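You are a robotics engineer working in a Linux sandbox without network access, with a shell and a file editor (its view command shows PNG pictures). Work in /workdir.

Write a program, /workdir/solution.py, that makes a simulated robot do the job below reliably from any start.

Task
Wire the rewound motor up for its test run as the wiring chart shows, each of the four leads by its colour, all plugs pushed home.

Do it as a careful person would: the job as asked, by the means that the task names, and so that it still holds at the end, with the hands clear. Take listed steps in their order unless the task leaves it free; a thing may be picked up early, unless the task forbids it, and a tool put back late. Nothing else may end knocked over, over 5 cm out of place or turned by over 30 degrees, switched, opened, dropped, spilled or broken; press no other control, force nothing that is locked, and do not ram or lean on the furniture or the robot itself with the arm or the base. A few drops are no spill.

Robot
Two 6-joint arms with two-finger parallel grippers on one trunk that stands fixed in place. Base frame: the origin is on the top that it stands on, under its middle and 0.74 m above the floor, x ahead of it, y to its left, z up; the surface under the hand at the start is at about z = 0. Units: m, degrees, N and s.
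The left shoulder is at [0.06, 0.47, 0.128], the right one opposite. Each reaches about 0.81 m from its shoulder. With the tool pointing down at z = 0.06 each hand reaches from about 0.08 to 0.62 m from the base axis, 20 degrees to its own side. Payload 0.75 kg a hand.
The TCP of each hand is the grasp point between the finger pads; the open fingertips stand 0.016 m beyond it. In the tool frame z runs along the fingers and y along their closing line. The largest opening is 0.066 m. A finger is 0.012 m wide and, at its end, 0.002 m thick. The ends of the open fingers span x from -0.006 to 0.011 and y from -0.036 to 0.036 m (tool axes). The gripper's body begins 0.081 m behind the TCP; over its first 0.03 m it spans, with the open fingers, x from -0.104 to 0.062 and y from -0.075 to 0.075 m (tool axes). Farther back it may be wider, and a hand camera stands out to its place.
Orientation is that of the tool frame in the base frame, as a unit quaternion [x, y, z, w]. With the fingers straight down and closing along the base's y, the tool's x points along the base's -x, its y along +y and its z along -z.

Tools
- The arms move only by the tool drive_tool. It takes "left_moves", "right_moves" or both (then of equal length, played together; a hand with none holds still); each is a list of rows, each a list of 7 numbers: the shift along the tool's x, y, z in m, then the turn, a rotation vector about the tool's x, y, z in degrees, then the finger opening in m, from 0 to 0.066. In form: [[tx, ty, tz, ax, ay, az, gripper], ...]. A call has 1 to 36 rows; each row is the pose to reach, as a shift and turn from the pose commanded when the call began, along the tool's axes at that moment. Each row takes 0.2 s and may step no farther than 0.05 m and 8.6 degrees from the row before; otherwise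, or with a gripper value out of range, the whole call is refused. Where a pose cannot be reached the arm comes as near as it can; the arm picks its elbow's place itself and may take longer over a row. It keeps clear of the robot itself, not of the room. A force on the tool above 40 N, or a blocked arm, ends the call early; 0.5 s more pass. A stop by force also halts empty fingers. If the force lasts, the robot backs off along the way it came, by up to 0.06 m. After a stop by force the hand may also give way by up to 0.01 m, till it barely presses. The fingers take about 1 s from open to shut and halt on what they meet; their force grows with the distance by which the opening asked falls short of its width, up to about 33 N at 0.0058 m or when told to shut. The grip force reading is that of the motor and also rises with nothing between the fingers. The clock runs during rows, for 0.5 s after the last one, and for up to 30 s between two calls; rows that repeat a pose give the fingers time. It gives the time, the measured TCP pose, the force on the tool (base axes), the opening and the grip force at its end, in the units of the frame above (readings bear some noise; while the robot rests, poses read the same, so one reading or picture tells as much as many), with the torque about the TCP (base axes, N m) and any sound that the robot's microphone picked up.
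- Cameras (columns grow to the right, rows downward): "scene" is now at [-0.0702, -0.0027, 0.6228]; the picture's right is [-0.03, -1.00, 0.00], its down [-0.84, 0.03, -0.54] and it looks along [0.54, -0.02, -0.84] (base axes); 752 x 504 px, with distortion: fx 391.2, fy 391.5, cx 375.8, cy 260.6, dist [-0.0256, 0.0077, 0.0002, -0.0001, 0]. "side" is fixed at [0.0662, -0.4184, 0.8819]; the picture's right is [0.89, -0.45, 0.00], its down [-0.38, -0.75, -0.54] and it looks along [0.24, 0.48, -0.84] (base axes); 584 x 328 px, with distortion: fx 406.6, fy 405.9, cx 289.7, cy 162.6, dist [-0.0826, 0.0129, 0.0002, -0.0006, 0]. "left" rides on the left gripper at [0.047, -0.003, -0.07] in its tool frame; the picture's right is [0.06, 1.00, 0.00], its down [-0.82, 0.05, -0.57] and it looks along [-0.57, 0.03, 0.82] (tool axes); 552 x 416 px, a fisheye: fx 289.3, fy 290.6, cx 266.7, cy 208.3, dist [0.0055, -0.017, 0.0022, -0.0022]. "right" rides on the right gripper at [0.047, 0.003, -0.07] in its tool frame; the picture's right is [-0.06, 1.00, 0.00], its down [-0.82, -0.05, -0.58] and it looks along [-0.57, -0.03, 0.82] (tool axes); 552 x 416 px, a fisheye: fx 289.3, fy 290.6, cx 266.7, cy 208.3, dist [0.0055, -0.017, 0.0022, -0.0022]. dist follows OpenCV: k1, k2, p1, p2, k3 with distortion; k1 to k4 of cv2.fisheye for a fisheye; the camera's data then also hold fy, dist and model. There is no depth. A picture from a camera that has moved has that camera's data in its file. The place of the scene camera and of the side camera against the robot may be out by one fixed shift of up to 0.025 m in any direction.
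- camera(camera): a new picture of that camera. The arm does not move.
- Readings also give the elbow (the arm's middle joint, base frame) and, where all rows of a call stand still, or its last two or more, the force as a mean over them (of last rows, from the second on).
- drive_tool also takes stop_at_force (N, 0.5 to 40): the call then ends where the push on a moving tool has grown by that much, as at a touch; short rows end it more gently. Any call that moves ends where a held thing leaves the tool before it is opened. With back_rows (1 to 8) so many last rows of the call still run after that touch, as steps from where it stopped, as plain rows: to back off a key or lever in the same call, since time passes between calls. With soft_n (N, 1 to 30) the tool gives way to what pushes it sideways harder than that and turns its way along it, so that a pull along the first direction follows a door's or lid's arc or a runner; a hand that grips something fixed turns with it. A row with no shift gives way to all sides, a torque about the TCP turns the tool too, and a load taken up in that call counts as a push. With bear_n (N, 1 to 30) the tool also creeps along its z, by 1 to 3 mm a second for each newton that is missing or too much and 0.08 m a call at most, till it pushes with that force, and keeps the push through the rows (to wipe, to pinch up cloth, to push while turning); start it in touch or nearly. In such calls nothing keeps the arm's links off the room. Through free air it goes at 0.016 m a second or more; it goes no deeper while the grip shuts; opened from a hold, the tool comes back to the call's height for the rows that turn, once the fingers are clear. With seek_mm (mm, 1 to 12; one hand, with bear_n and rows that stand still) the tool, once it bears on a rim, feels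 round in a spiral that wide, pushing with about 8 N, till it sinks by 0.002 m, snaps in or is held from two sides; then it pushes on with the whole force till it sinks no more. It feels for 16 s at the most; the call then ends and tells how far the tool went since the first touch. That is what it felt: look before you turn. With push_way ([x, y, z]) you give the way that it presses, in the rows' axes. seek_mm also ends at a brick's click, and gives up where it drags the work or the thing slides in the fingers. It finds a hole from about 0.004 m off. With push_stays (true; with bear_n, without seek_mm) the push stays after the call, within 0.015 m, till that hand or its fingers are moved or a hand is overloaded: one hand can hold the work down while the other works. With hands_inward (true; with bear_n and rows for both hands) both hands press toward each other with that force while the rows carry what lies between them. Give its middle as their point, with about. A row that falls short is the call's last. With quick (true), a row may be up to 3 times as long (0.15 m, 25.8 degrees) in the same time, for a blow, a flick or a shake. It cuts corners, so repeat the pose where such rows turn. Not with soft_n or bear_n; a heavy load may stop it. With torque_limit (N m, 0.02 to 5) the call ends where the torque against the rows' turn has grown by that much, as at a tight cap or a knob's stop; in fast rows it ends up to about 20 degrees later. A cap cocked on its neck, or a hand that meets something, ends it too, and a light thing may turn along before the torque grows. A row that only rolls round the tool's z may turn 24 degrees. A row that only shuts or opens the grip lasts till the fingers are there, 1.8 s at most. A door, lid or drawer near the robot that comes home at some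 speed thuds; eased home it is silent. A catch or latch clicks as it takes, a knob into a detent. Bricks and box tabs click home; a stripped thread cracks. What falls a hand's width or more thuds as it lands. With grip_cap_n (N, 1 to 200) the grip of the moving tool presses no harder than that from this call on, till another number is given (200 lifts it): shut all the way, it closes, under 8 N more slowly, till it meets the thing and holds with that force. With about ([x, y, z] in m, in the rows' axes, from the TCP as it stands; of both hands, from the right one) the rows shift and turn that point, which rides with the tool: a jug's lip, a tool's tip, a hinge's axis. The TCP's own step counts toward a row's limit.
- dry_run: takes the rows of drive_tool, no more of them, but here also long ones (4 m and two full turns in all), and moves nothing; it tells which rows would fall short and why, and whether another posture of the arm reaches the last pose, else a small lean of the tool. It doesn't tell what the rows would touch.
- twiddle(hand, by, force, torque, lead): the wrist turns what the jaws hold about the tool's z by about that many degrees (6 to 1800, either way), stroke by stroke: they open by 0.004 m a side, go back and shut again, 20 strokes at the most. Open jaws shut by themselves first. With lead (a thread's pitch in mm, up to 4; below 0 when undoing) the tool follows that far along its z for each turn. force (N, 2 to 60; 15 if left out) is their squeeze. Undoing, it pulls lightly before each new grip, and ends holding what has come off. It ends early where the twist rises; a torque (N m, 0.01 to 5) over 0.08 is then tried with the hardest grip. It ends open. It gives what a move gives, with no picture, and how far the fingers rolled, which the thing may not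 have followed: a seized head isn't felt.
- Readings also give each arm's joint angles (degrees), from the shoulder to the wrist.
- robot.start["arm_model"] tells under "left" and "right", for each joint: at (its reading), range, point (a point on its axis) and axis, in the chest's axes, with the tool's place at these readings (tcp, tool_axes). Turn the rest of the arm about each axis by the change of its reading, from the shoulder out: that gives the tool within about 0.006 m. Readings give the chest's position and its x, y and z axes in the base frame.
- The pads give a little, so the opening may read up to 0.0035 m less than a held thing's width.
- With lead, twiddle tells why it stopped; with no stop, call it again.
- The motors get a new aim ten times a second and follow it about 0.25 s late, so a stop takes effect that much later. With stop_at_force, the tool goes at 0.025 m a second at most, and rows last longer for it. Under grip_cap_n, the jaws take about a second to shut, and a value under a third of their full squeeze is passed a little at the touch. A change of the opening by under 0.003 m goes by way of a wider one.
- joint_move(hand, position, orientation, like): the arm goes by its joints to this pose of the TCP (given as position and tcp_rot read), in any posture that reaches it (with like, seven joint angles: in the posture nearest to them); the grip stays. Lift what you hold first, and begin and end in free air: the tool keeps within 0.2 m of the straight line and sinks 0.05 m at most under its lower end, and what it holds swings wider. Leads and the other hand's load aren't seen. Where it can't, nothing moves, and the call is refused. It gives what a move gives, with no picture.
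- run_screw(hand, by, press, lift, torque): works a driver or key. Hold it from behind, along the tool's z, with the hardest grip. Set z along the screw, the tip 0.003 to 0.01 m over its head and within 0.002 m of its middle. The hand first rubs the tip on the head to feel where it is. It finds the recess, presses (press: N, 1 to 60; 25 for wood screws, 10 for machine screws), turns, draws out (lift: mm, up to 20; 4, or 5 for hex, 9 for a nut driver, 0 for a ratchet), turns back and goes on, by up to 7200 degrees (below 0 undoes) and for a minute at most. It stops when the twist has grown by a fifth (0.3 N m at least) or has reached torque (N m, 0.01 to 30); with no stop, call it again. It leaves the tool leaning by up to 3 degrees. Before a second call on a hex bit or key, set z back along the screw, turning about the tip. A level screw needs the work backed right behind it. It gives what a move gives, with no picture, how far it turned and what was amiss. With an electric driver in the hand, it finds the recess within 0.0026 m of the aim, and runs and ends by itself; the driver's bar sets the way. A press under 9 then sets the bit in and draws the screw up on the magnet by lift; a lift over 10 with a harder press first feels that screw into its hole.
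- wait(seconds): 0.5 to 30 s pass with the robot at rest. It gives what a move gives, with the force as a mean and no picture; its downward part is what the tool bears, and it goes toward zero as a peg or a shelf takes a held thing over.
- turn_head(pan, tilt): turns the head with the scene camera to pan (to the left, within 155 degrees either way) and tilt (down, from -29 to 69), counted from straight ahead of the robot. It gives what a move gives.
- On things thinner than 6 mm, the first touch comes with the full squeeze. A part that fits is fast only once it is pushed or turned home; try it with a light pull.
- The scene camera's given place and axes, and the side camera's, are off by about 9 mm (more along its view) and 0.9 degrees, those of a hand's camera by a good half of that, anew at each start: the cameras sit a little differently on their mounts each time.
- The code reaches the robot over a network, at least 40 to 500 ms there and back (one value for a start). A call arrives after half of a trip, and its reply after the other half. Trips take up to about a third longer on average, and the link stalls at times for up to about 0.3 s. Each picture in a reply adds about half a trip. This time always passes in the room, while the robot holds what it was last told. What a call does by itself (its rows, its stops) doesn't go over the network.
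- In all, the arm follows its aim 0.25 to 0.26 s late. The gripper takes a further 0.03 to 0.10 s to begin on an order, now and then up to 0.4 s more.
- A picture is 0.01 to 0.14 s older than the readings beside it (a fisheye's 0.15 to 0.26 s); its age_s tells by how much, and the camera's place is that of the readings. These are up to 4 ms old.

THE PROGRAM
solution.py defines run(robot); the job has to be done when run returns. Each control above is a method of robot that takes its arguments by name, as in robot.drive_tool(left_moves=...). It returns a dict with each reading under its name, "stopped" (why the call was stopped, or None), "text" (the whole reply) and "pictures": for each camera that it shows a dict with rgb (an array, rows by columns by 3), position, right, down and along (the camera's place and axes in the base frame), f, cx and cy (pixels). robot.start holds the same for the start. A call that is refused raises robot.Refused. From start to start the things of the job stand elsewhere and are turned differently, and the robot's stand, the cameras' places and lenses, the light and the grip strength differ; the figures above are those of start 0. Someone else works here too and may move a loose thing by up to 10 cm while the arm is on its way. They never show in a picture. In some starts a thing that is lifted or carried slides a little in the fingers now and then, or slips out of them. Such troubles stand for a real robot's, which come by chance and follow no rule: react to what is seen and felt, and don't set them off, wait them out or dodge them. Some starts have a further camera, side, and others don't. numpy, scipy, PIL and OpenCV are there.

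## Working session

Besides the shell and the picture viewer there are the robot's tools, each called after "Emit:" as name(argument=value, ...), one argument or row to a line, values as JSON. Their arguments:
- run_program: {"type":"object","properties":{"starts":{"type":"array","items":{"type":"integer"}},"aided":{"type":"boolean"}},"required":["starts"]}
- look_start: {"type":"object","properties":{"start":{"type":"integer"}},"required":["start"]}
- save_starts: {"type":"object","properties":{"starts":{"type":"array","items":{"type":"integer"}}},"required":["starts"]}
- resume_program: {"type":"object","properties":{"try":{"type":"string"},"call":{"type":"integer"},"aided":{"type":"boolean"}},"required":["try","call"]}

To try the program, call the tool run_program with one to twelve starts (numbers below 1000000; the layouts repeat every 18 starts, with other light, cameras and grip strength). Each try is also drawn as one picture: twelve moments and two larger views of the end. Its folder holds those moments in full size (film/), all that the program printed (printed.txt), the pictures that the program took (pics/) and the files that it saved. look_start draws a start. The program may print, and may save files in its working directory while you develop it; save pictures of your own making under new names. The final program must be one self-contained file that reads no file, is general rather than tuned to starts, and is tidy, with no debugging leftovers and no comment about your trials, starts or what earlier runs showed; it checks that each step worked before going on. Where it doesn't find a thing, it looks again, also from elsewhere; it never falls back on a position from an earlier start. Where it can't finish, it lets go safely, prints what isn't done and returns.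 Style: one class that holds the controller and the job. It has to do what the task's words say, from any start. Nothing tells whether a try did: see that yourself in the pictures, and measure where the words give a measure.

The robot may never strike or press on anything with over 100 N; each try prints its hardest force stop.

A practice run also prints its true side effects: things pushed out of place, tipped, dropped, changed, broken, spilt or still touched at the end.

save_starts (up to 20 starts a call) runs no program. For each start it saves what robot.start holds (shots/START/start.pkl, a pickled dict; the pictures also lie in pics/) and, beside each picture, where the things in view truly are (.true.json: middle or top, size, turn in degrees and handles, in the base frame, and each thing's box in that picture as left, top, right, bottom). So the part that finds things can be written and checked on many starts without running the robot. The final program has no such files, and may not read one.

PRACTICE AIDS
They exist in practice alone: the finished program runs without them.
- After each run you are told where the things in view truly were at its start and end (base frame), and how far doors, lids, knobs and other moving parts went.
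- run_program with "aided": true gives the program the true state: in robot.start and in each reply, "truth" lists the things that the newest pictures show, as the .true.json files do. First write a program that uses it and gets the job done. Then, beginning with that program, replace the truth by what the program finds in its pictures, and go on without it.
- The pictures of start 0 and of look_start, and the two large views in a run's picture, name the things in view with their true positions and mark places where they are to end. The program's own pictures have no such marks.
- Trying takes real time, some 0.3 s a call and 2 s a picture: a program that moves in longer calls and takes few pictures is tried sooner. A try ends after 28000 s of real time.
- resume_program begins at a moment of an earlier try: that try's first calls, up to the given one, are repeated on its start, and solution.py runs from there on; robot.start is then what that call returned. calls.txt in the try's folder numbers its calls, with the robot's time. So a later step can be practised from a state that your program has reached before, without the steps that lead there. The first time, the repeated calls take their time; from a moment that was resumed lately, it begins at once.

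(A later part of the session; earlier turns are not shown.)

```bash
cd /workdir; cat > solution.py <<'E'
import numpy as np, time, os, pickle, sys
from scipy.spatial.transform import Rotation as Rot
np.set_printoptions(precision=4,suppress=True,linewidth=200)
def orient(yaw,lean):
    # lean>0: fingers point forward (heading yaw), <0 backward
    return Rot.from_euler('z',yaw,degrees=True).as_matrix()@Rot.from_euler('y',-lean,degrees=True).as_matrix()@np.diag([-1.,1,-1])
def run(robot):
    print(os.getcwd(), os.listdir('.'), os.path.exists('/workdir/shots'))
    S={'r':robot.start}; log=[]
    def pose(h): return np.array(S['r'][h+'_position']),Rot.from_quat(S['r'][h+'_tcp_rot']).as_matrix()
    def drive(h,rows,**k):
        t=time.time(); r=robot.drive_tool(**{h+'_moves':[[float(x) for x in w] for w in rows]},**k); S['r']=r
        log.append(('drive',h,rows,{a:b for a,b in r.items() if a!='pictures'}))
        print('%.1fs'%(time.time()-t),r['t'],r[h+'_position'],r[h+'_joint angles'],r[h+'_force'],r[h+'_torque'],r['stopped'],list(r.get('pictures',{})))
        return r
    def go(h,p,R,g=0.066):
        p0,R0=pose(h); d=R0.T@(np.array(p)-p0); w=Rot.from_matrix(R0.T@R).as_rotvec(degrees=True)
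        n=int(max(1,np.ceil(np.linalg.norm(d)/0.03),np.ceil(np.linalg.norm(w)/7)))
        rows=[[*(d*min(i/n,1)),*(w*min(i/n,1)),g] for i in range(1,n+3)]
        print('go',h,p); return drive(h,rows)
    def snap(c):
        t=time.time(); r=robot.camera(camera=c); print('snap %.1fs'%(time.time()-t)); log.append(('pic',c,r,{a:b for a,b in S['r'].items() if a!='pictures'})); return r
    r=go('right',[0.25,-0.3,0.22],orient(0,-25)); print(r['text']); print(r.keys())
    r=snap('right'); print(r['text']); print(r.keys()); print(r.get('truth'))
    go('left',[0.25,0.28,0.22],orient(0,-25)); snap('left')
    go('left',[0.28,0.1,0.15],orient(0,-25)); snap('left')
    go('left',[0.28,0.03,0.09],orient(0,-25)); snap('left')
    go('left',[0.28,0.18,0.08],orient(0,-25)); snap('left')
    go('left',[0.265,0.293,0.04],orient(-20,-30),0.03); snap('left'); snap('scene'); snap('side')
    go('left',[0.265,0.293,0.15],orient(-20,-30),0.03)
    go('left',[0.24,0.16,0.12],orient(0,55),0.012); snap('left')
    go('left',[0.24,0.16,0.09],orient(0,55),0.012); snap('left'); snap('scene'); snap('side')
    for ax in range(3):
        for s in [1]*8+[-1]*12+[1]*4:
            p0,R0=pose('left'); d=R0.T@(np.eye(3)[ax]*s*0.001)
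            drive('left',[[*d,0,0,0,0.012]])
        print()
    go('right',[0.24,0.0,0.13],orient(90,50),0.066); snap('right')
    pickle.dump(log,open('log.pkl','wb'))
E
```

```text
(no output)
```

Emit:
run_program(
  starts=[0],
  aided=true,
)

```text
start 0: the program ran to its end; ended at 97 s after 95 calls; force stops 0; side effects: none; picture: runs/003_start0/film.png
truly, at the start (base frame, m): red test lead middle [0.355, 0.259, 0.003]; red test plug middle [0.259, 0.293, 0.006], turned -110.0 degrees; red test plug middle [0.244, 0.254, 0.006], turned -110.0 degrees; black test lead middle [0.369, 0.363, 0.003]; black test plug middle [0.269, 0.403, 0.006], turned -101.0 degrees; black test plug middle [0.261, 0.362, 0.006], turned -101.0 degrees; yellow test lead middle [0.385, -0.3, 0.003]; yellow test plug middle [0.277, -0.304, 0.006], turned -77.0 degrees; yellow test plug middle [0.287, -0.345, 0.006], turned -77.0 degrees; blue test lead middle [0.241, -0.175, 0.004]; blue test plug middle [0.169, -0.114, 0.006], turned -66.0 degrees; blue test plug middle [0.186, -0.152, 0.006], turned -66.0 degrees; wiring chart middle [0.613, 0.024, 0.133], turned -92.0 degrees
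truly, at the end (base frame, m): red test lead middle [0.355, 0.259, 0.003]; red test plug middle [0.259, 0.293, 0.006], turned -110.0 degrees; red test plug middle [0.244, 0.254, 0.006], turned -110.0 degrees; black test lead middle [0.369, 0.363, 0.003]; black test plug middle [0.269, 0.403, 0.006], turned -101.0 degrees; black test plug middle [0.261, 0.362, 0.006], turned -101.0 degrees; yellow test lead middle [0.385, -0.3, 0.003]; yellow test plug middle [0.277, -0.304, 0.006], turned -77.0 degrees; yellow test plug middle [0.287, -0.345, 0.006], turned -77.0 degrees; blue test lead middle [0.241, -0.175, 0.004]; blue test plug middle [0.169, -0.114, 0.006], turned -66.0 degrees; blue test plug middle [0.186, -0.152, 0.006], turned -66.0 degrees; wiring chart middle [0.613, 0.024, 0.133], turned -92.0 degrees; slot insulator middle [0.231, 0.556, 0.028], turned 0.0 degrees; slot insulator middle [0.231, 0.59, 0.028], turned 0.0 degrees; knurled lock nut middle [0.315, 0.58, 0.007], turned -90.0 degrees
 0.0892] [87.2, 8.3, 0.0, 127.0, -65.3, 64.8, 127.5] [1.4, -2.6, -2.2] [-0.09, 0.07, -0.17] None []
0.7s 75.9 [0.2393, 0.1598, 0.0894] [87.2, 8.3, 0.0, 127.0, -65.1, 65.0, 127.4] [1.3, -0.9, -2.9] [-0.05, 0.08, -0.12] None []
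1.1s 77.0 [0.2393, 0.1598, 0.0896] [87.3, 8.3, 0.0, 127.0, -65.0, 65.0, 127.0] [0.3, -1.6, -3.8] [-0.09, 0.09, -0.13] None []
1.0s 78.0 [0.2393, 0.1597, 0.0899] [87.3, 8.3, 0.0, 127.0, -65.0, 65.0, 127.0] [0.3, -1.3, -2.4] [-0.05, 0.06, -0.11] None []
1.0s 78.9 [0.2391, 0.1594, 0.0902] [87.3, 8.2, 0.0, 126.9, -65.0, 65.1, 127.1] [0.1, -1.7, -2.4] [-0.06, 0.07, -0.12] None []
1.0s 79.8 [0.2391, 0.1593, 0.0903] [87.3, 8.2, 0.0, 126.9, -65.0, 65.1, 127.2] [0.0, -0.5, -1.8] [-0.01, 0.02, 0.01] None []
1.5s 80.7 [0.2391, 0.1592, 0.0904] [87.3, 8.2, 0.0, 126.9, -65.0, 65.1, 127.4] [-0.4, -1.4, -1.2] [0.03, 0.0, 0.02] None []
0.8s 81.6 [0.2393, 0.1589, 0.0907] [87.3, 8.2, 0.0, 126.9, -65.2, 65.1, 127.8] [-0.2, -3.1, 0.4] [0.11, -0.05, 0.1] None []
0.8s 82.5 [0.2394, 0.1589, 0.0905] [87.3, 8.2, 0.0, 126.9, -65.3, 65.0, 127.9] [-1.1, -1.9, 0.8] [0.1, -0.1, 0.15] None []
0.9s 83.5 [0.2395, 0.1586, 0.0905] [87.3, 8.2, 0.0, 127.0, -65.4, 65.0, 128.1] [-0.3, -1.4, 0.3] [0.07, -0.11, 0.13] None []
0.6s 84.4 [0.2395, 0.1584, 0.0904] [87.3, 8.2, 0.0, 127.0, -65.5, 64.9, 128.2] [-0.5, -0.6, 1.2] [0.1, -0.08, 0.15] None []
0.7s 85.5 [0.2395, 0.1584, 0.0903] [87.3, 8.2, 0.0, 127.0, -65.5, 64.9, 128.5] [-0.1, 0.0, 1.1] [0.09, -0.08, 0.16] None []
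1.4s 86.4 [0.2397, 0.158, 0.0907] [87.3, 8.2, 0.0, 127.0, -65.7, 64.7, 128.7] [-0.9, -0.2, 2.6] [0.1, -0.08, 0.17] None []
0.6s 87.3 [0.2398, 0.1576, 0.0903] [87.3, 8.3, 0.0, 127.0, -65.8, 64.6, 128.9] [-0.4, -0.7, 3.0] [0.08, -0.1, 0.13] None []
0.6s 88.2 [0.2397, 0.1575, 0.0895] [87.3, 8.4, 0.0, 127.1, -65.8, 64.6, 129.0] [-1.1, -0.1, 2.5] [0.11, -0.1, 0.15] None []
0.7s 89.2 [0.2397, 0.1576, 0.0893] [87.3, 8.4, 0.0, 127.1, -65.8, 64.6, 129.0] [-0.5, 0.2, 2.6] [0.11, -0.09, 0.15] None []
1.0s 90.1 [0.2397, 0.1578, 0.0891] [87.3, 8.4, 0.0, 127.1, -65.8, 64.5, 129.0] [0.1, -1.4, 2.2] [0.04, 0.0, 0.02] None []
1.0s 91.0 [0.2396, 0.158, 0.0889] [87.3, 8.4, 0.0, 127.1, -65.8, 64.5, 128.9] [-0.9, -0.1, 1.3] [0.02, -0.03, 0.04] None []
1.5s 91.9 [0.2408, 0.1583, 0.0888] [87.1, 8.4, 0.0, 127.1, -65.8, 64.5, 128.7] [-0.9, -0.9, 0.5] [0.01, -0.05, 0.1] None []

go right [0.24, 0.0, 0.13]
4.3s 96.2 [0.239, -0.0039, 0.1308] [60.3, 8.7, 0.0, 112.5, 61.0, 25.5, -79.0] [-2.4, -5.4, 1.0] [-0.03, 0.03, 0.16] None []
snap 3.2s
```

```bash
cd /workdir; ls runs/003_start0 runs/003_start0/*/; head -c 14000 runs/003_start0/printed.txt | cut -c1-260; head -5 runs/003_start0/calls.txt
```

```text
runs/003_start0:
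calls.txt
film
film.png
log.pkl
pics
printed.txt
solution.py

runs/003_start0/film/:
00_0s.png
01_10s.png
02_16s.png
03_24s.png
04_35s.png
05_46s.png
06_52s.png
07_63s.png
08_74s.png
09_85s.png
10_91s.png
11_97s.png

runs/003_start0/pics/:
000_left.json
000_left.png
000_right.json
000_right.png
000_scene.json
000_scene.png
000_side.json
000_side.png
002_right.json
002_right.png
004_left.json
004_left.png
007_left.json
007_left.png
009_left.json
009_left.png
012_left.json
012_left.png
014_left.json
014_left.png
015_scene.json
015_scene.png
016_side.json
016_side.png
020_left.json
020_left.png
022_left.json
022_left.png
023_scene.json
023_scene.png
024_side.json
024_side.png
111_right.json
111_right.png
/workdir/runs/003_start0 ['.link', 'solution.py', 'printed.txt', 'pics'] True
go right [0.25, -0.3, 0.22]
2.2s 2.5 [0.2535, -0.2978, 0.217] [31.7, -5.7, 0.0, 102.4, 13.5, 104.8, 32.7] [4.3, 3.3, 1.4] [0.07, -0.14, -0.04] None []
t: 2.5
left_position: [0.3195, 0.1535, 0.2601]
left_tcp_rot: [0.001, 1.0, 0.004, -0.003]
left_force: [2.5, -2.2, 2.2]
left_mean force: [2.09, -2.87, 2.67]
left_torque: [0.07, 0.16, 0.01]
left_grip_width: 0.0661
left_gripper_force: 0.1
left_joint angles: [50.7, 10.9, 0.0, 69.7, 0.0, 100.0, 50.5]
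left_elbow: [0.1331, 0.3809, 0.4108]
right_position: [0.2535, -0.2978, 0.217]
right_tcp_rot: [0.001, 0.976, 0.0, -0.218]
right_force: [4.3, 3.3, 1.4]
right_mean force: [4.89, 3.35, 0.85]
right_torque: [0.07, -0.14, -0.04]
right_grip_width: 0.0661
right_gripper_force: 0.1
right_joint angles: [31.7, -5.7, 0.0, 102.4, 13.5, 104.8, 32.7]
right_elbow: [0.0849, -0.454, 0.4319]
right joints allow a turn about the tool's z of: [140.0, -200.0]
chest position: [-0.0, 0.0001, 0.1279]
chest axes: [[1.0, 0.0, 0.0], [0.0, 1.0, 0.0], [0.0, 0.0, 1.0]]
head pan, tilt: [-1.8, 57.4]
dict_keys(['stopped', 'text', 't', 'left_position', 'left_tcp_rot', 'left_force', 'left_mean force', 'left_torque', 'left_grip_width', 'left_gripper_force', 'left_joint angles', 'left_elbow', 'right_position', 'right_tcp_rot', 'right_force', 'right_mean force'
snap 1.6s
taken
dict_keys(['stopped', 'text', 'taken', 'truth', 'pictures'])
[{'name': 'red test lead', 'centre': [0.355, 0.259, 0.003], 'corners': [[0.426, 0.246, 0.002], [0.421, 0.279, 0.002], [0.281, 0.285, 0.006], [0.267, 0.246, 0.006]], 'top_z': 0.006}, {'name': 'red test plug', 'centre': [0.259, 0.293, 0.006], 'size': [0.012, 0.0
go left [0.25, 0.28, 0.22]
1.5s 5.0 [0.2552, 0.2771, 0.2169] [34.5, -3.3, 0.0, 99.7, 14.5, 104.3, 35.7] [6.4, -4.1, 1.6] [-0.06, -0.16, 0.09] None []
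snap 1.6s
go left [0.28, 0.1, 0.15]
3.1s 7.8 [0.2752, 0.1072, 0.1578] [50.5, 23.2, 0.0, 74.7, 19.0, 98.0, 50.5] [-5.7, 6.4, -2.7] [0.06, 0.0, -0.02] None []
snap 1.7s
go left [0.28, 0.03, 0.09]
1.8s 10.1 [0.2818, 0.0266, 0.091] [55.5, 41.0, 0.0, 57.2, 20.2, 96.1, 55.0] [-6.1, 10.1, -1.9] [0.06, -0.01, -0.03] None []
snap 1.6s
go left [0.28, 0.18, 0.08]
2.5s 12.7 [0.2779, 0.1782, 0.0678] [43.8, 20.4, 0.0, 97.8, 17.6, 82.3, 38.1] [5.4, -6.3, -1.3] [0.11, 0.1, -0.03] None []
snap 1.3s
go left [0.265, 0.293, 0.04]
1.5s 15.0 [0.2649, 0.2911, 0.042] [35.2, 14.4, 0.0, 114.5, 8.3, 80.0, 11.6] [5.3, -3.7, -2.1] [0.07, 0.24, 0.01] None []
snap 1.4s
snap 1.5s
snap 1.0s
go left [0.265, 0.293, 0.15]
1.9s 17.9 [0.2648, 0.2962, 0.1462] [34.7, 4.6, 0.0, 105.6, 7.6, 99.2, 13.8] [0.1, -0.1, -5.5] [-0.13, -0.19, 0.02] None []
go left [0.24, 0.16, 0.12]
2.5s 21.6 [0.2398, 0.16, 0.1299] [87.5, 2.5, 0.0, 125.5, -63.6, 68.0, 123.0] [1.0, 2.2, 1.0] [-0.12, 0.16, -0.13] None []
snap 2.1s
go left [0.24, 0.16, 0.09]
1.4s 23.5 [0.2386, 0.1581, 0.0925] [87.4, 7.8, 0.0, 127.1, -65.5, 64.8, 128.6] [-0.2, -1.2, 3.3] [0.08, -0.03, 0.13] None []
snap 1.5s
snap 1.3s
snap 0.9s
1.1s 25.6 [0.2397, 0.1588, 0.092] [87.2, 7.8, 0.0, 127.2, -65.6, 64.8, 128.6] [-0.1, -1.6, 2.4] [0.08, -0.08, 0.15] None []
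0.8s 26.6 [0.2415, 0.1594, 0.0917] [86.9, 7.9, 0.0, 127.2, -65.7, 64.6, 128.5] [-0.5, -1.1, 1.9] [0.07, -0.06, 0.17] None []
1.0s 27.5 [0.243, 0.1594, 0.0917] [86.7, 7.9, 0.0, 127.2, -65.9, 64.5, 128.5] [-0.4, -0.4, 1.8] [0.07, -0.06, 0.18] None []
1.0s 28.4 [0.2439, 0.1596, 0.0915] [86.5, 7.9, 0.0, 127.2, -66.0, 64.3, 128.4] [-0.6, -0.7, 2.2] [0.06, -0.09, 0.15] None []
1.0s 29.3 [0.2439, 0.1597, 0.0913] [86.5, 7.9, 0.0, 127.3, -66.0, 64.3, 128.4] [-0.8, 0.3, 1.0] [0.07, -0.1, 0.15] None []
1.3s 30.3 [0.2445, 0.1596, 0.0914] [86.4, 7.9, 0.0, 127.3, -66.1, 64.2, 128.4] [-0.4, 1.5, 2.7] [0.07, -0.09, 0.18] None []
0.6s 31.2 [0.2455, 0.1599, 0.0911] [86.2, 7.9, 0.0, 127.3, -66.2, 64.1, 128.3] [0.0, 1.3, 1.4] [0.07, -0.07, 0.14] None []
0.7s 32.1 [0.2472, 0.1597, 0.0911] [85.9, 7.9, 0.0, 127.3, -66.4, 63.8, 128.3] [-0.8, -0.7, 1.1] [0.1, -0.08, 0.2] None []
1.0s 33.1 [0.2474, 0.1597, 0.091] [85.8, 7.9, 0.0, 127.3, -66.4, 63.8, 128.3] [0.6, 0.0, 2.2] [0.0, -0.04, 0.0] None []
1.0s 34.0 [0.2474, 0.1597, 0.0909] [85.8, 8.0, 0.0, 127.3, -66.4, 63.8, 128.2] [0.6, 1.7, 0.4] [-0.02, -0.04, -0.04] None []
0.9s 34.9 [0.246, 0.1592, 0.0902] [86.1, 8.0, 0.0, 127.3, -66.2, 63.8, 128.1] [0.9, 1.5, 0.1] [-0.12, 0.08, -0.16] None []
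1.6s 35.8 [0.2457, 0.159, 0.0902] [86.1, 8.0, 0.0, 127.3, -66.2, 63.8, 128.1] [0.8, 2.4, 0.7] [-0.05, 0.06, -0.12] None []
1.0s 36.7 [0.2442, 0.1587, 0.0905] [86.4, 8.0, 0.0, 127.3, -66.2, 63.8, 128.2] [0.5, 1.1, 1.2] [-0.09, 0.07, -0.16] None []
1.0s 37.7 [0.2426, 0.1589, 0.0905] [86.6, 8.0, 0.0, 127.3, -66.0, 64.1, 128.2] [0.6, 0.3, 1.2] [-0.03, 0.09, -0.19] None []
0.9s 38.6 [0.2417, 0.1589, 0.0906] [86.8, 8.0, 0.0, 127.3, -65.9, 64.2, 128.2] [1.5, -0.2, 1.0] [-0.1, 0.11, -0.16] None []
0.7s 39.5 [0.2409, 0.1586, 0.0904] [87.0, 8.0, 0.0, 127.3, -65.9, 64.2, 128.4] [1.5, 0.0, 1.1] [-0.07, 0.11, -0.16] None []
0.7s 40.5 [0.2401, 0.158, 0.0903] [87.1, 8.0, 0.0, 127.3, -65.8, 64.3, 128.6] [1.0, 1.0, 1.1] [-0.08, 0.12, -0.14] None []
1.4s 41.4 [0.2389, 0.1583, 0.0901] [87.3, 8.0, 0.0, 127.3, -65.8, 64.4, 128.7] [1.8, -0.5, 0.6] [-0.05, 0.09, -0.17] None []
0.7s 42.3 [0.238, 0.1584, 0.0901] [87.5, 8.0, 0.0, 127.3, -65.6, 64.5, 128.7] [0.8, 0.8, 0.5] [-0.1, 0.12, -0.2] None []
0.7s 43.2 [0.2369, 0.1584, 0.09] [87.7, 8.0, 0.0, 127.3, -65.5, 64.7, 128.7] [0.9, -0.5, 0.6] [-0.11, 0.09, -0.14] None []
0.7s 44.2 [0.2369, 0.1585, 0.0899] [87.7, 8.0, 0.0, 127.4, -65.5, 64.7, 128.7] [-0.5, -0.4, 2.3] [-0.01, 0.08, -0.06] None []
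0.9s 45.1 [0.2375, 0.1592, 0.0898] [87.6, 8.0, 0.0, 127.4, -65.5, 64.7, 128.7] [-0.6, -1.3, 1.3] [0.02, 0.05, 0.0] None []
0.8s 46.0 [0.238, 0.1594, 0.0896] [87.5, 8.0, 0.0, 127.4, -65.5, 64.7, 128.7] [-0.7, 0.6, 2.2] [0.04, 0.02, 0.1] None []
1.4s 47.0 [0.2392, 0.1599, 0.0898] [87.3, 8.1, 0.0, 127.4, -65.6, 64.7, 128.7] [-1.2, -1.2, 0.9] [0.07, -0.07, 0.15] None []

1.0s 47.9 [0.2396, 0.1601, 0.0897] [87.3, 8.1, 0.0, 127.4, -65.7, 64.7, 128.7] [-0.1, -0.7, 1.9] [0.08, -0.07, 0.11] None []
1.0s 48.8 [0.2396, 0.1602, 0.0896] [87.3, 8.1, 0.0, 127.5, -65.7, 64.7, 128.7] [-0.9, -2.0, 1.8] [0.04, -0.07, 0.14] None []
0.8s 49.7 [0.2397, 0.1604, 0.0894] [87.2, 8.1, 0.0, 127.5, -65.7, 64.6, 128.7] [-0.5, -3.7, 1.3] [0.06, -0.08, 0.13] None []
0.8s 50.6 [0.2396, 0.1616, 0.0887] [87.2, 8.1, 0.0, 127.7, -65.7, 64.6, 128.7] [-1.0, -3.9, 0.4] [0.08, -0.05, 0.14] None []
0.9s 51.6 [0.2396, 0.1618, 0.0886] [87.2, 8.1, 0.0, 127.8, -65.7, 64.6, 128.7] [0.2, -2.8, 0.2] [0.07, -0.07, 0.12] None []
1.4s 52.5 [0.2397, 0.1632, 0.0875] [87.2, 8.1, 0.0, 128.1, -65.8, 64.6, 128.9] [-0.9, -4.7, 0.9] [0.07, -0.1, 0.14] None []
0.8s 53.4 [0.2398, 0.1646, 0.0866] [87.2, 8.0, 0.0, 128.3, -65.9, 64.5, 128.9] [-0.9, -5.7, -2.1] [0.07, -0.1, 0.13] None []
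0.7s 54.3 [0.2398, 0.1651, 0.0863] [87.2, 8.0, 0.0, 128.4, -65.9, 64.5, 128.9] [-0.2, -5.6, -1.1] [0.03, -0.05, 0.12] None []
1.0s 55.3 [0.2399, 0.1653, 0.0862] [87.2, 8.0, 0.0, 128.5, -65.9, 64.5, 128.9] [0.0, -4.6, -1.8] [0.02, -0.03, 0.06] None []
0.8s 56.2 [0.2399, 0.1654, 0.0862] [87.2, 8.0, 0.0, 128.5, -65.9, 64.5, 128.9] [-0.5, -2.2, -2.2] [0.02, -0.03, 0.04] None []
0.7s 57.1 [0.2399, 0.1654, 0.0863] [87.2, 8.0, 0.0, 128.5, -65.9, 64.5, 128.8] [-0.1, -0.2, -1.7] [-0.02, -0.03, 0.01] None []
1.4s 58.0 [0.2399, 0.1652, 0.0864] [87.2, 8.0, 0.0, 128.5, -65.8, 64.5, 128.7] [-0.6, 1.9, -1.6] [0.03, -0.04, -0.06] None []
0.9s 59.0 [0.2403, 0.1654, 0.0867] [87.1, 8.0, 0.0, 128.4, -65.8, 64.5, 128.7] [-1.1, 4.3, -0.5] [0.02, -0.07, 0.08] None []
0.7s 59.9 [0.2404, 0.1651, 0.0869] [87.1, 8.0, 0.0, 128.4, -65.8, 64.5, 128.7] [-0.4, 4.5, -1.0] [0.0, -0.02, 0.06] None []
0.7s 60.8 [0.2406, 0.1643, 0.0874] [87.1, 8.0, 0.0, 128.2, -65.8, 64.5, 128.7] [-0.4, 4.3, 0.5] [0.08, -0.05, 0.08] None []
0.8s 61.7 [0.2406, 0.1627, 0.0884] [87.1, 8.0, 0.0, 127.9, -65.8, 64.5, 128.7] [-0.2, 6.0, 0.6] [0.02, -0.04, 0.11] None []
0.9s 62.7 [0.2406, 0.1612, 0.0893] [87.1, 8.0, 0.0, 127.6, -65.8, 64.5, 128.6] [-1.2, 5.1, 1.8] [0.0, -0.01, 0.01] None []
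1.8s 63.8 [0.2406, 0.1593, 0.0892] [87.1, 8.3, 0.0, 127.3, -65.8, 64.5, 128.6] [-0.5, 5.3, 1.3] [0.05, -0.03, 0.02] None []
0.7s 64.8 [0.2407, 0.1585, 0.0896] [87.1, 8.3, 0.0, 127.2, -65.8, 64.5, 128.5] [0.2, 6.1, 0.9] [0.01, -0.01, -0.06] None []
0.6s 65.7 [0.2407, 0.1573, 0.0898] [87.1, 8.3, 0.0, 126.9, -65.8, 64.5, 128.3] [-0.9, 5.5, 1.3] [0.01, 0.03, -0.09] None []
0.9s 66.6 [0.2406, 0.1571, 0.0899] [87.1, 8.4, 0.0, 126.9, -65.7, 64.5, 128.3] [1.2, 3.9, 0.0] [-0.03, 0.06, -0.1] None []
0.9s 67.5 [0.2399, 0.1565, 0.0901] [87.2, 8.4, 0.0, 126.9, -65.7, 64.5, 128.3] [-0.1, -0.8, 1.1] [-0.04, 0.04, -0.13] None []
1.1s 68.5 [0.2399, 0.1566, 0.09] [87.2, 8.4, 0.0, 126.9, -65.7, 64.5, 128.3] [0.3, -1.4, 0.8] [-0.08, 0.08, -0.11] None []
1.5s 69.4 [0.2398, 0.157, 0.0898] [87.2, 8.4, 0.0, 126.9, -65.7, 64.5, 128.3] [0.6, -4.1, 1.9] [-0.03, 0.07, -0.15] None []

1.1s 70.3 [0.2395, 0.1578, 0.0894] [87.2, 8.4, 0.0, 127.0, -65.6, 64.6, 128.3] [0.9, -1.4, -0.1] [-0.14, 0.13, -0.21] None []
0.8s 71.3 [0.2394, 0.1583, 0.0893] [87.2, 8.4, 0.0, 127.0, -65.4, 64.7, 128.1] [1.0, -1.7, -1.2] [-0.12, 0.1, -0.14] None []
0.8s 72.2 [0.2395, 0.1584, 0.0894] [87.2, 8.4, 0.0, 127.0, -65.4, 64.7, 128.1] [1.5, -0.5, -2.2] [-0.11, 0.08, -0.12] None []
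0.9s 73.1 [0.2394, 0.1588, 0.0893] [87.2, 8.3, 0.0, 127.0, -65.3, 64.8, 128.0] [0.5, -2.2, -2.6] [-0.11, 0.08, -0.17] None []
1.1s 74.0 [0.2394, 0.1589, 0.0894] [87.2, 8.3, 0.0, 127.0, -65.3, 64.8, 127.7] [-0.4, -2.4, -2.4] [-0.08, 0.08, -0.11] None []
1.6s 75.0 [0.2392, 0.1589, 0.0892] [87.2, 8.3, 0.0, 127.0, -65.3, 64.8, 127.5] [1.4, -2.6, -2.2] [-0.09, 0.07, -0.17] None []
0.7s 75.9 [0.2393, 0.1598, 0.0894] [87.2, 8.3, 0.0, 127.0, -65.1, 65.0, 127.4] [1.3, -0.9, -2.9] [-0.05, 0.08, -0.12] None []
1.1s 77.0 [0.2393, 0.1598, 0.0896] [87.3, 8.3, 0.0, 127.0, -65.0, 65.0, 127.0] [0.3, -1.6, -3.8] [-0.09, 0.09, -0.13] None []
1.0s 78.0 [0.2393, 0.1597, 0.0899] [87.3, 8.3, 0.0, 127.0, -65.0, 65.0, 127.0] [0.3, -1.3, -2.4] [-0.05, 0.06, -0.11] None []
1.0s 78.9 [0.2391, 0.1594, 0.0902] [87.3, 8.2, 0.0, 126.9, -65.0, 65.1, 127.1] [0.1, -1.7, -2.4] [-0.06, 0.07, -0.12] None []
1.0s 79.8 [0.2391, 0.1593, 0.0903] [87.3, 8.2, 0.0, 126.9, -65.0, 65.1, 127.2] [0.0, -0.5, -1.8] [-0.01, 0.02, 0.01] None []
1.5s 80.7 [0.2391, 0.1592, 0.0904] [87.3, 8.2, 0.0, 126.9, -65.0, 65.1, 127.4] [-0.4, -1.4, -1.2] [0.03, 0.0, 0.02] None []
0.8s 81.6 [0.2393, 0.1589, 0.0907] [87.3, 8.2, 0.0, 126.9, -65.2, 65.1, 127.8] [-0.2, -3.1, 0.4] [0.11, -0.05, 0.1] None []
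0.8s 82.5 [0.2394, 0.1589, 0.0905] [87.3, 8.2, 0.0, 126.9, -65.3, 65.0, 127.9] [-1.1, -1.9, 0.8] [0.1, -0.1, 0.15] None []
0.9s 83.5 [0.2395, 0.1586, 0.0905] [87.3, 8.2, 0.0, 127.0, -65.4, 65.0, 128.1] [-0.3, -1.4, 0.3] [0.07, -0.11, 0.13] None []
0.6s 84.4 [0.2395, 0.1584, 0.0904] [87.3, 8.2, 0.0, 127.0, -65.5, 64.9, 128.2] [-0.5, -0.6, 1.2] [0.1, -0.08, 0.15] None []
0.7s 85.5 [0.2395, 0.1584, 0.0903] [87.3, 8.2, 0.0, 127.0, -65.5, 64.9, 128.5] [-0.1, 0.0, 1.1] [0.09, -0.08, 0.16] None []
1.4s 86.4 [0.2397, 0.158, 0.0907] [87.3, 8.2, 0.0, 127.0, -65.7, 64.7, 128.7] [-0.9, -0.2, 2.6] [0.1, -0.08, 0.17] None []
0.6s 87.3 [0.2398, 0.1576, 0.0903] [87.3, 8.3, 0.0, 127.0, -65.8, 64.6, 128.9] [-0.4, -0.7, 3.0] [0.08, -0.1, 0.13] None []
0.6s 88.2 [0.2397, 0.1575, 0.0895] [87.3, 8.4, 0.0, 127.1, -65.8, 64.6, 129.0] [-1.1, -0.1, 2.5] [0.11, -0.1, 0.15] None []
0.7s 89.2 [0.2397, 0.1576, 0.0893] [87.3, 8.4, 0.0, 127.1, -65.8, 64.6, 129.0] [-0.5, 0.2, 2.6] [0.11, -0.09, 0.15] None []
1.0s 90.1 [0.2397, 0.1578, 0.0891] [87.3, 8.4, 0.0, 127.1, -65.8, 64.5, 129.0] [0.1, -1.4, 2.2] [0.04, 0.0, 0.02] None []
1.0s 91.0 [0.2396, 0.158, 0.0889] [87.3, 8.4, 0.0, 127.1, -65.8, 64.5, 128.9] [-0.9, -0.1, 1.3] [0.02, -0.03, 0.04] None []
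1.5s 91.9 [0.2408, 0.1583, 0.0888] [87.1, 8.4, 0.0, 127.1, -65.8, 64.5, 128.7] [-0.9, -0.9, 0.5] [0.01, -0.05, 0.1] None []

go right [0.24, 0.0, 0.13]
4
1 2.5 s drive_tool
2 2.7 s camera
3 5.0 s drive_tool
4 5.2 s camera
5 7.8 s drive_tool
```

View /workdir/runs/003_start0/film.png

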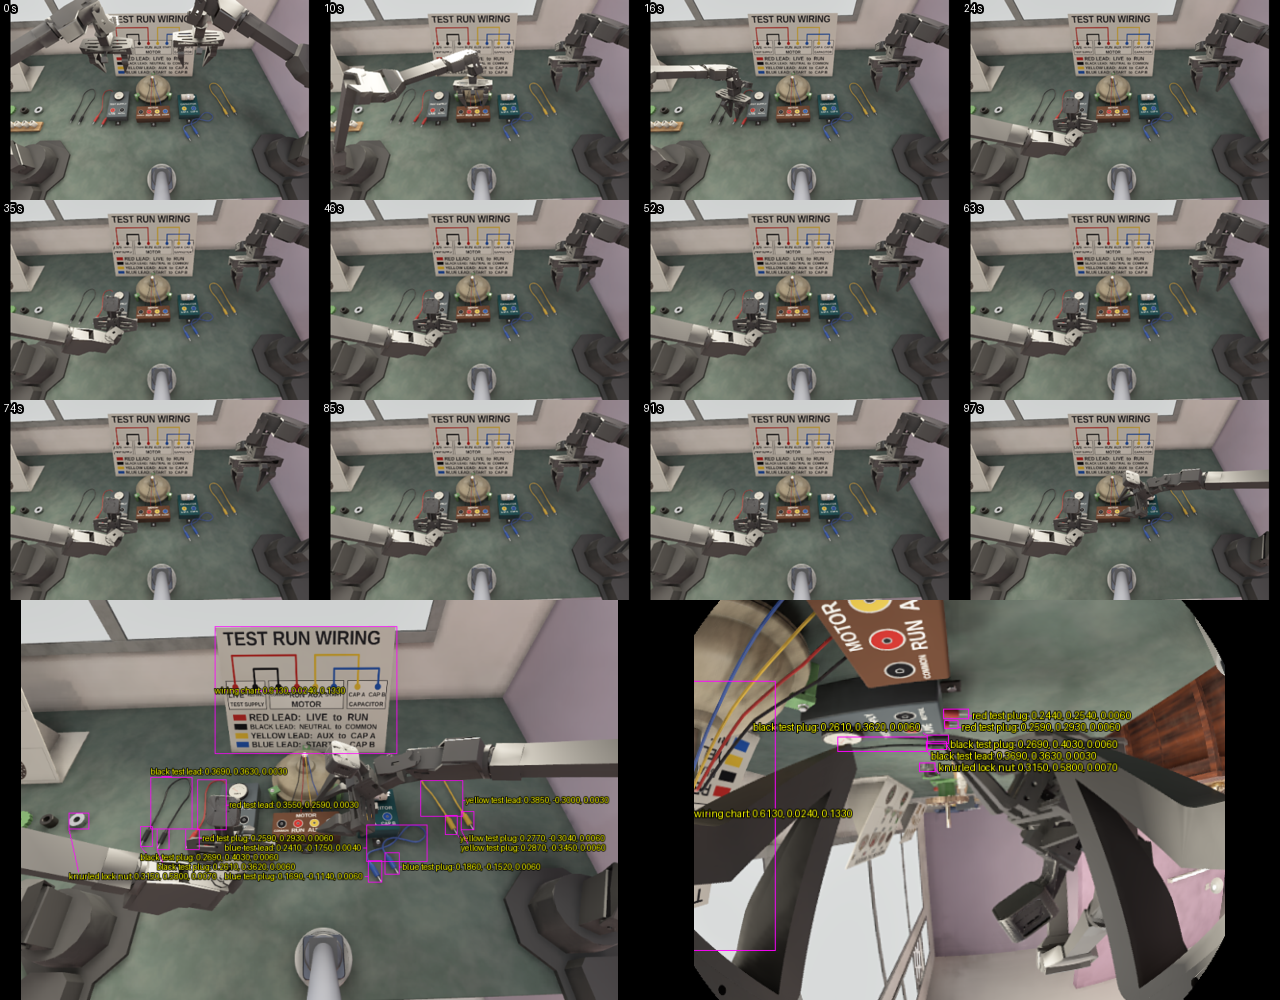

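```bash
cd /workdir; mkdir -p dev; cat > dev/mont.py <<'E'
import cv2, sys, numpy as np
def mont(ims,cols,out,size=None,labels=None):
    ims=[cv2.imread(i) if isinstance(i,str) else i for i in ims]
    h,w=size[::-1] if size else ims[0].shape[:2]
    ims=[cv2.resize(i,(w,h),interpolation=cv2.INTER_AREA) if i.shape[:2]!=(h,w) else i.copy() for i in ims]
    if labels:
        for i,l in zip(ims,labels):
            cv2.putText(i,l,(3,14),0,0.45,(0,0,0),3); cv2.putText(i,l,(3,14),0,0.45,(255,255,255),1)
    while len(ims)%cols: ims.append(np.zeros_like(ims[0]))
    cv2.imwrite(out,np.vstack([np.hstack(ims[k:k+cols]) for k in range(0,len(ims),cols)]))
if __name__=='__main__':
    import os
    mont(sys.argv[3:],int(sys.argv[2]),sys.argv[1],labels=[os.path.basename(a) for a in sys.argv[3:]],size=eval(os.environ.get('SZ','None')))
E
python3 dev/mont.py v/a.png 3 runs/003_start0/pics/{002_right,004_left,007_left,009_left,012_left,014_left,020_left,022_left,024_side}.png
```

```text
(no output)
```

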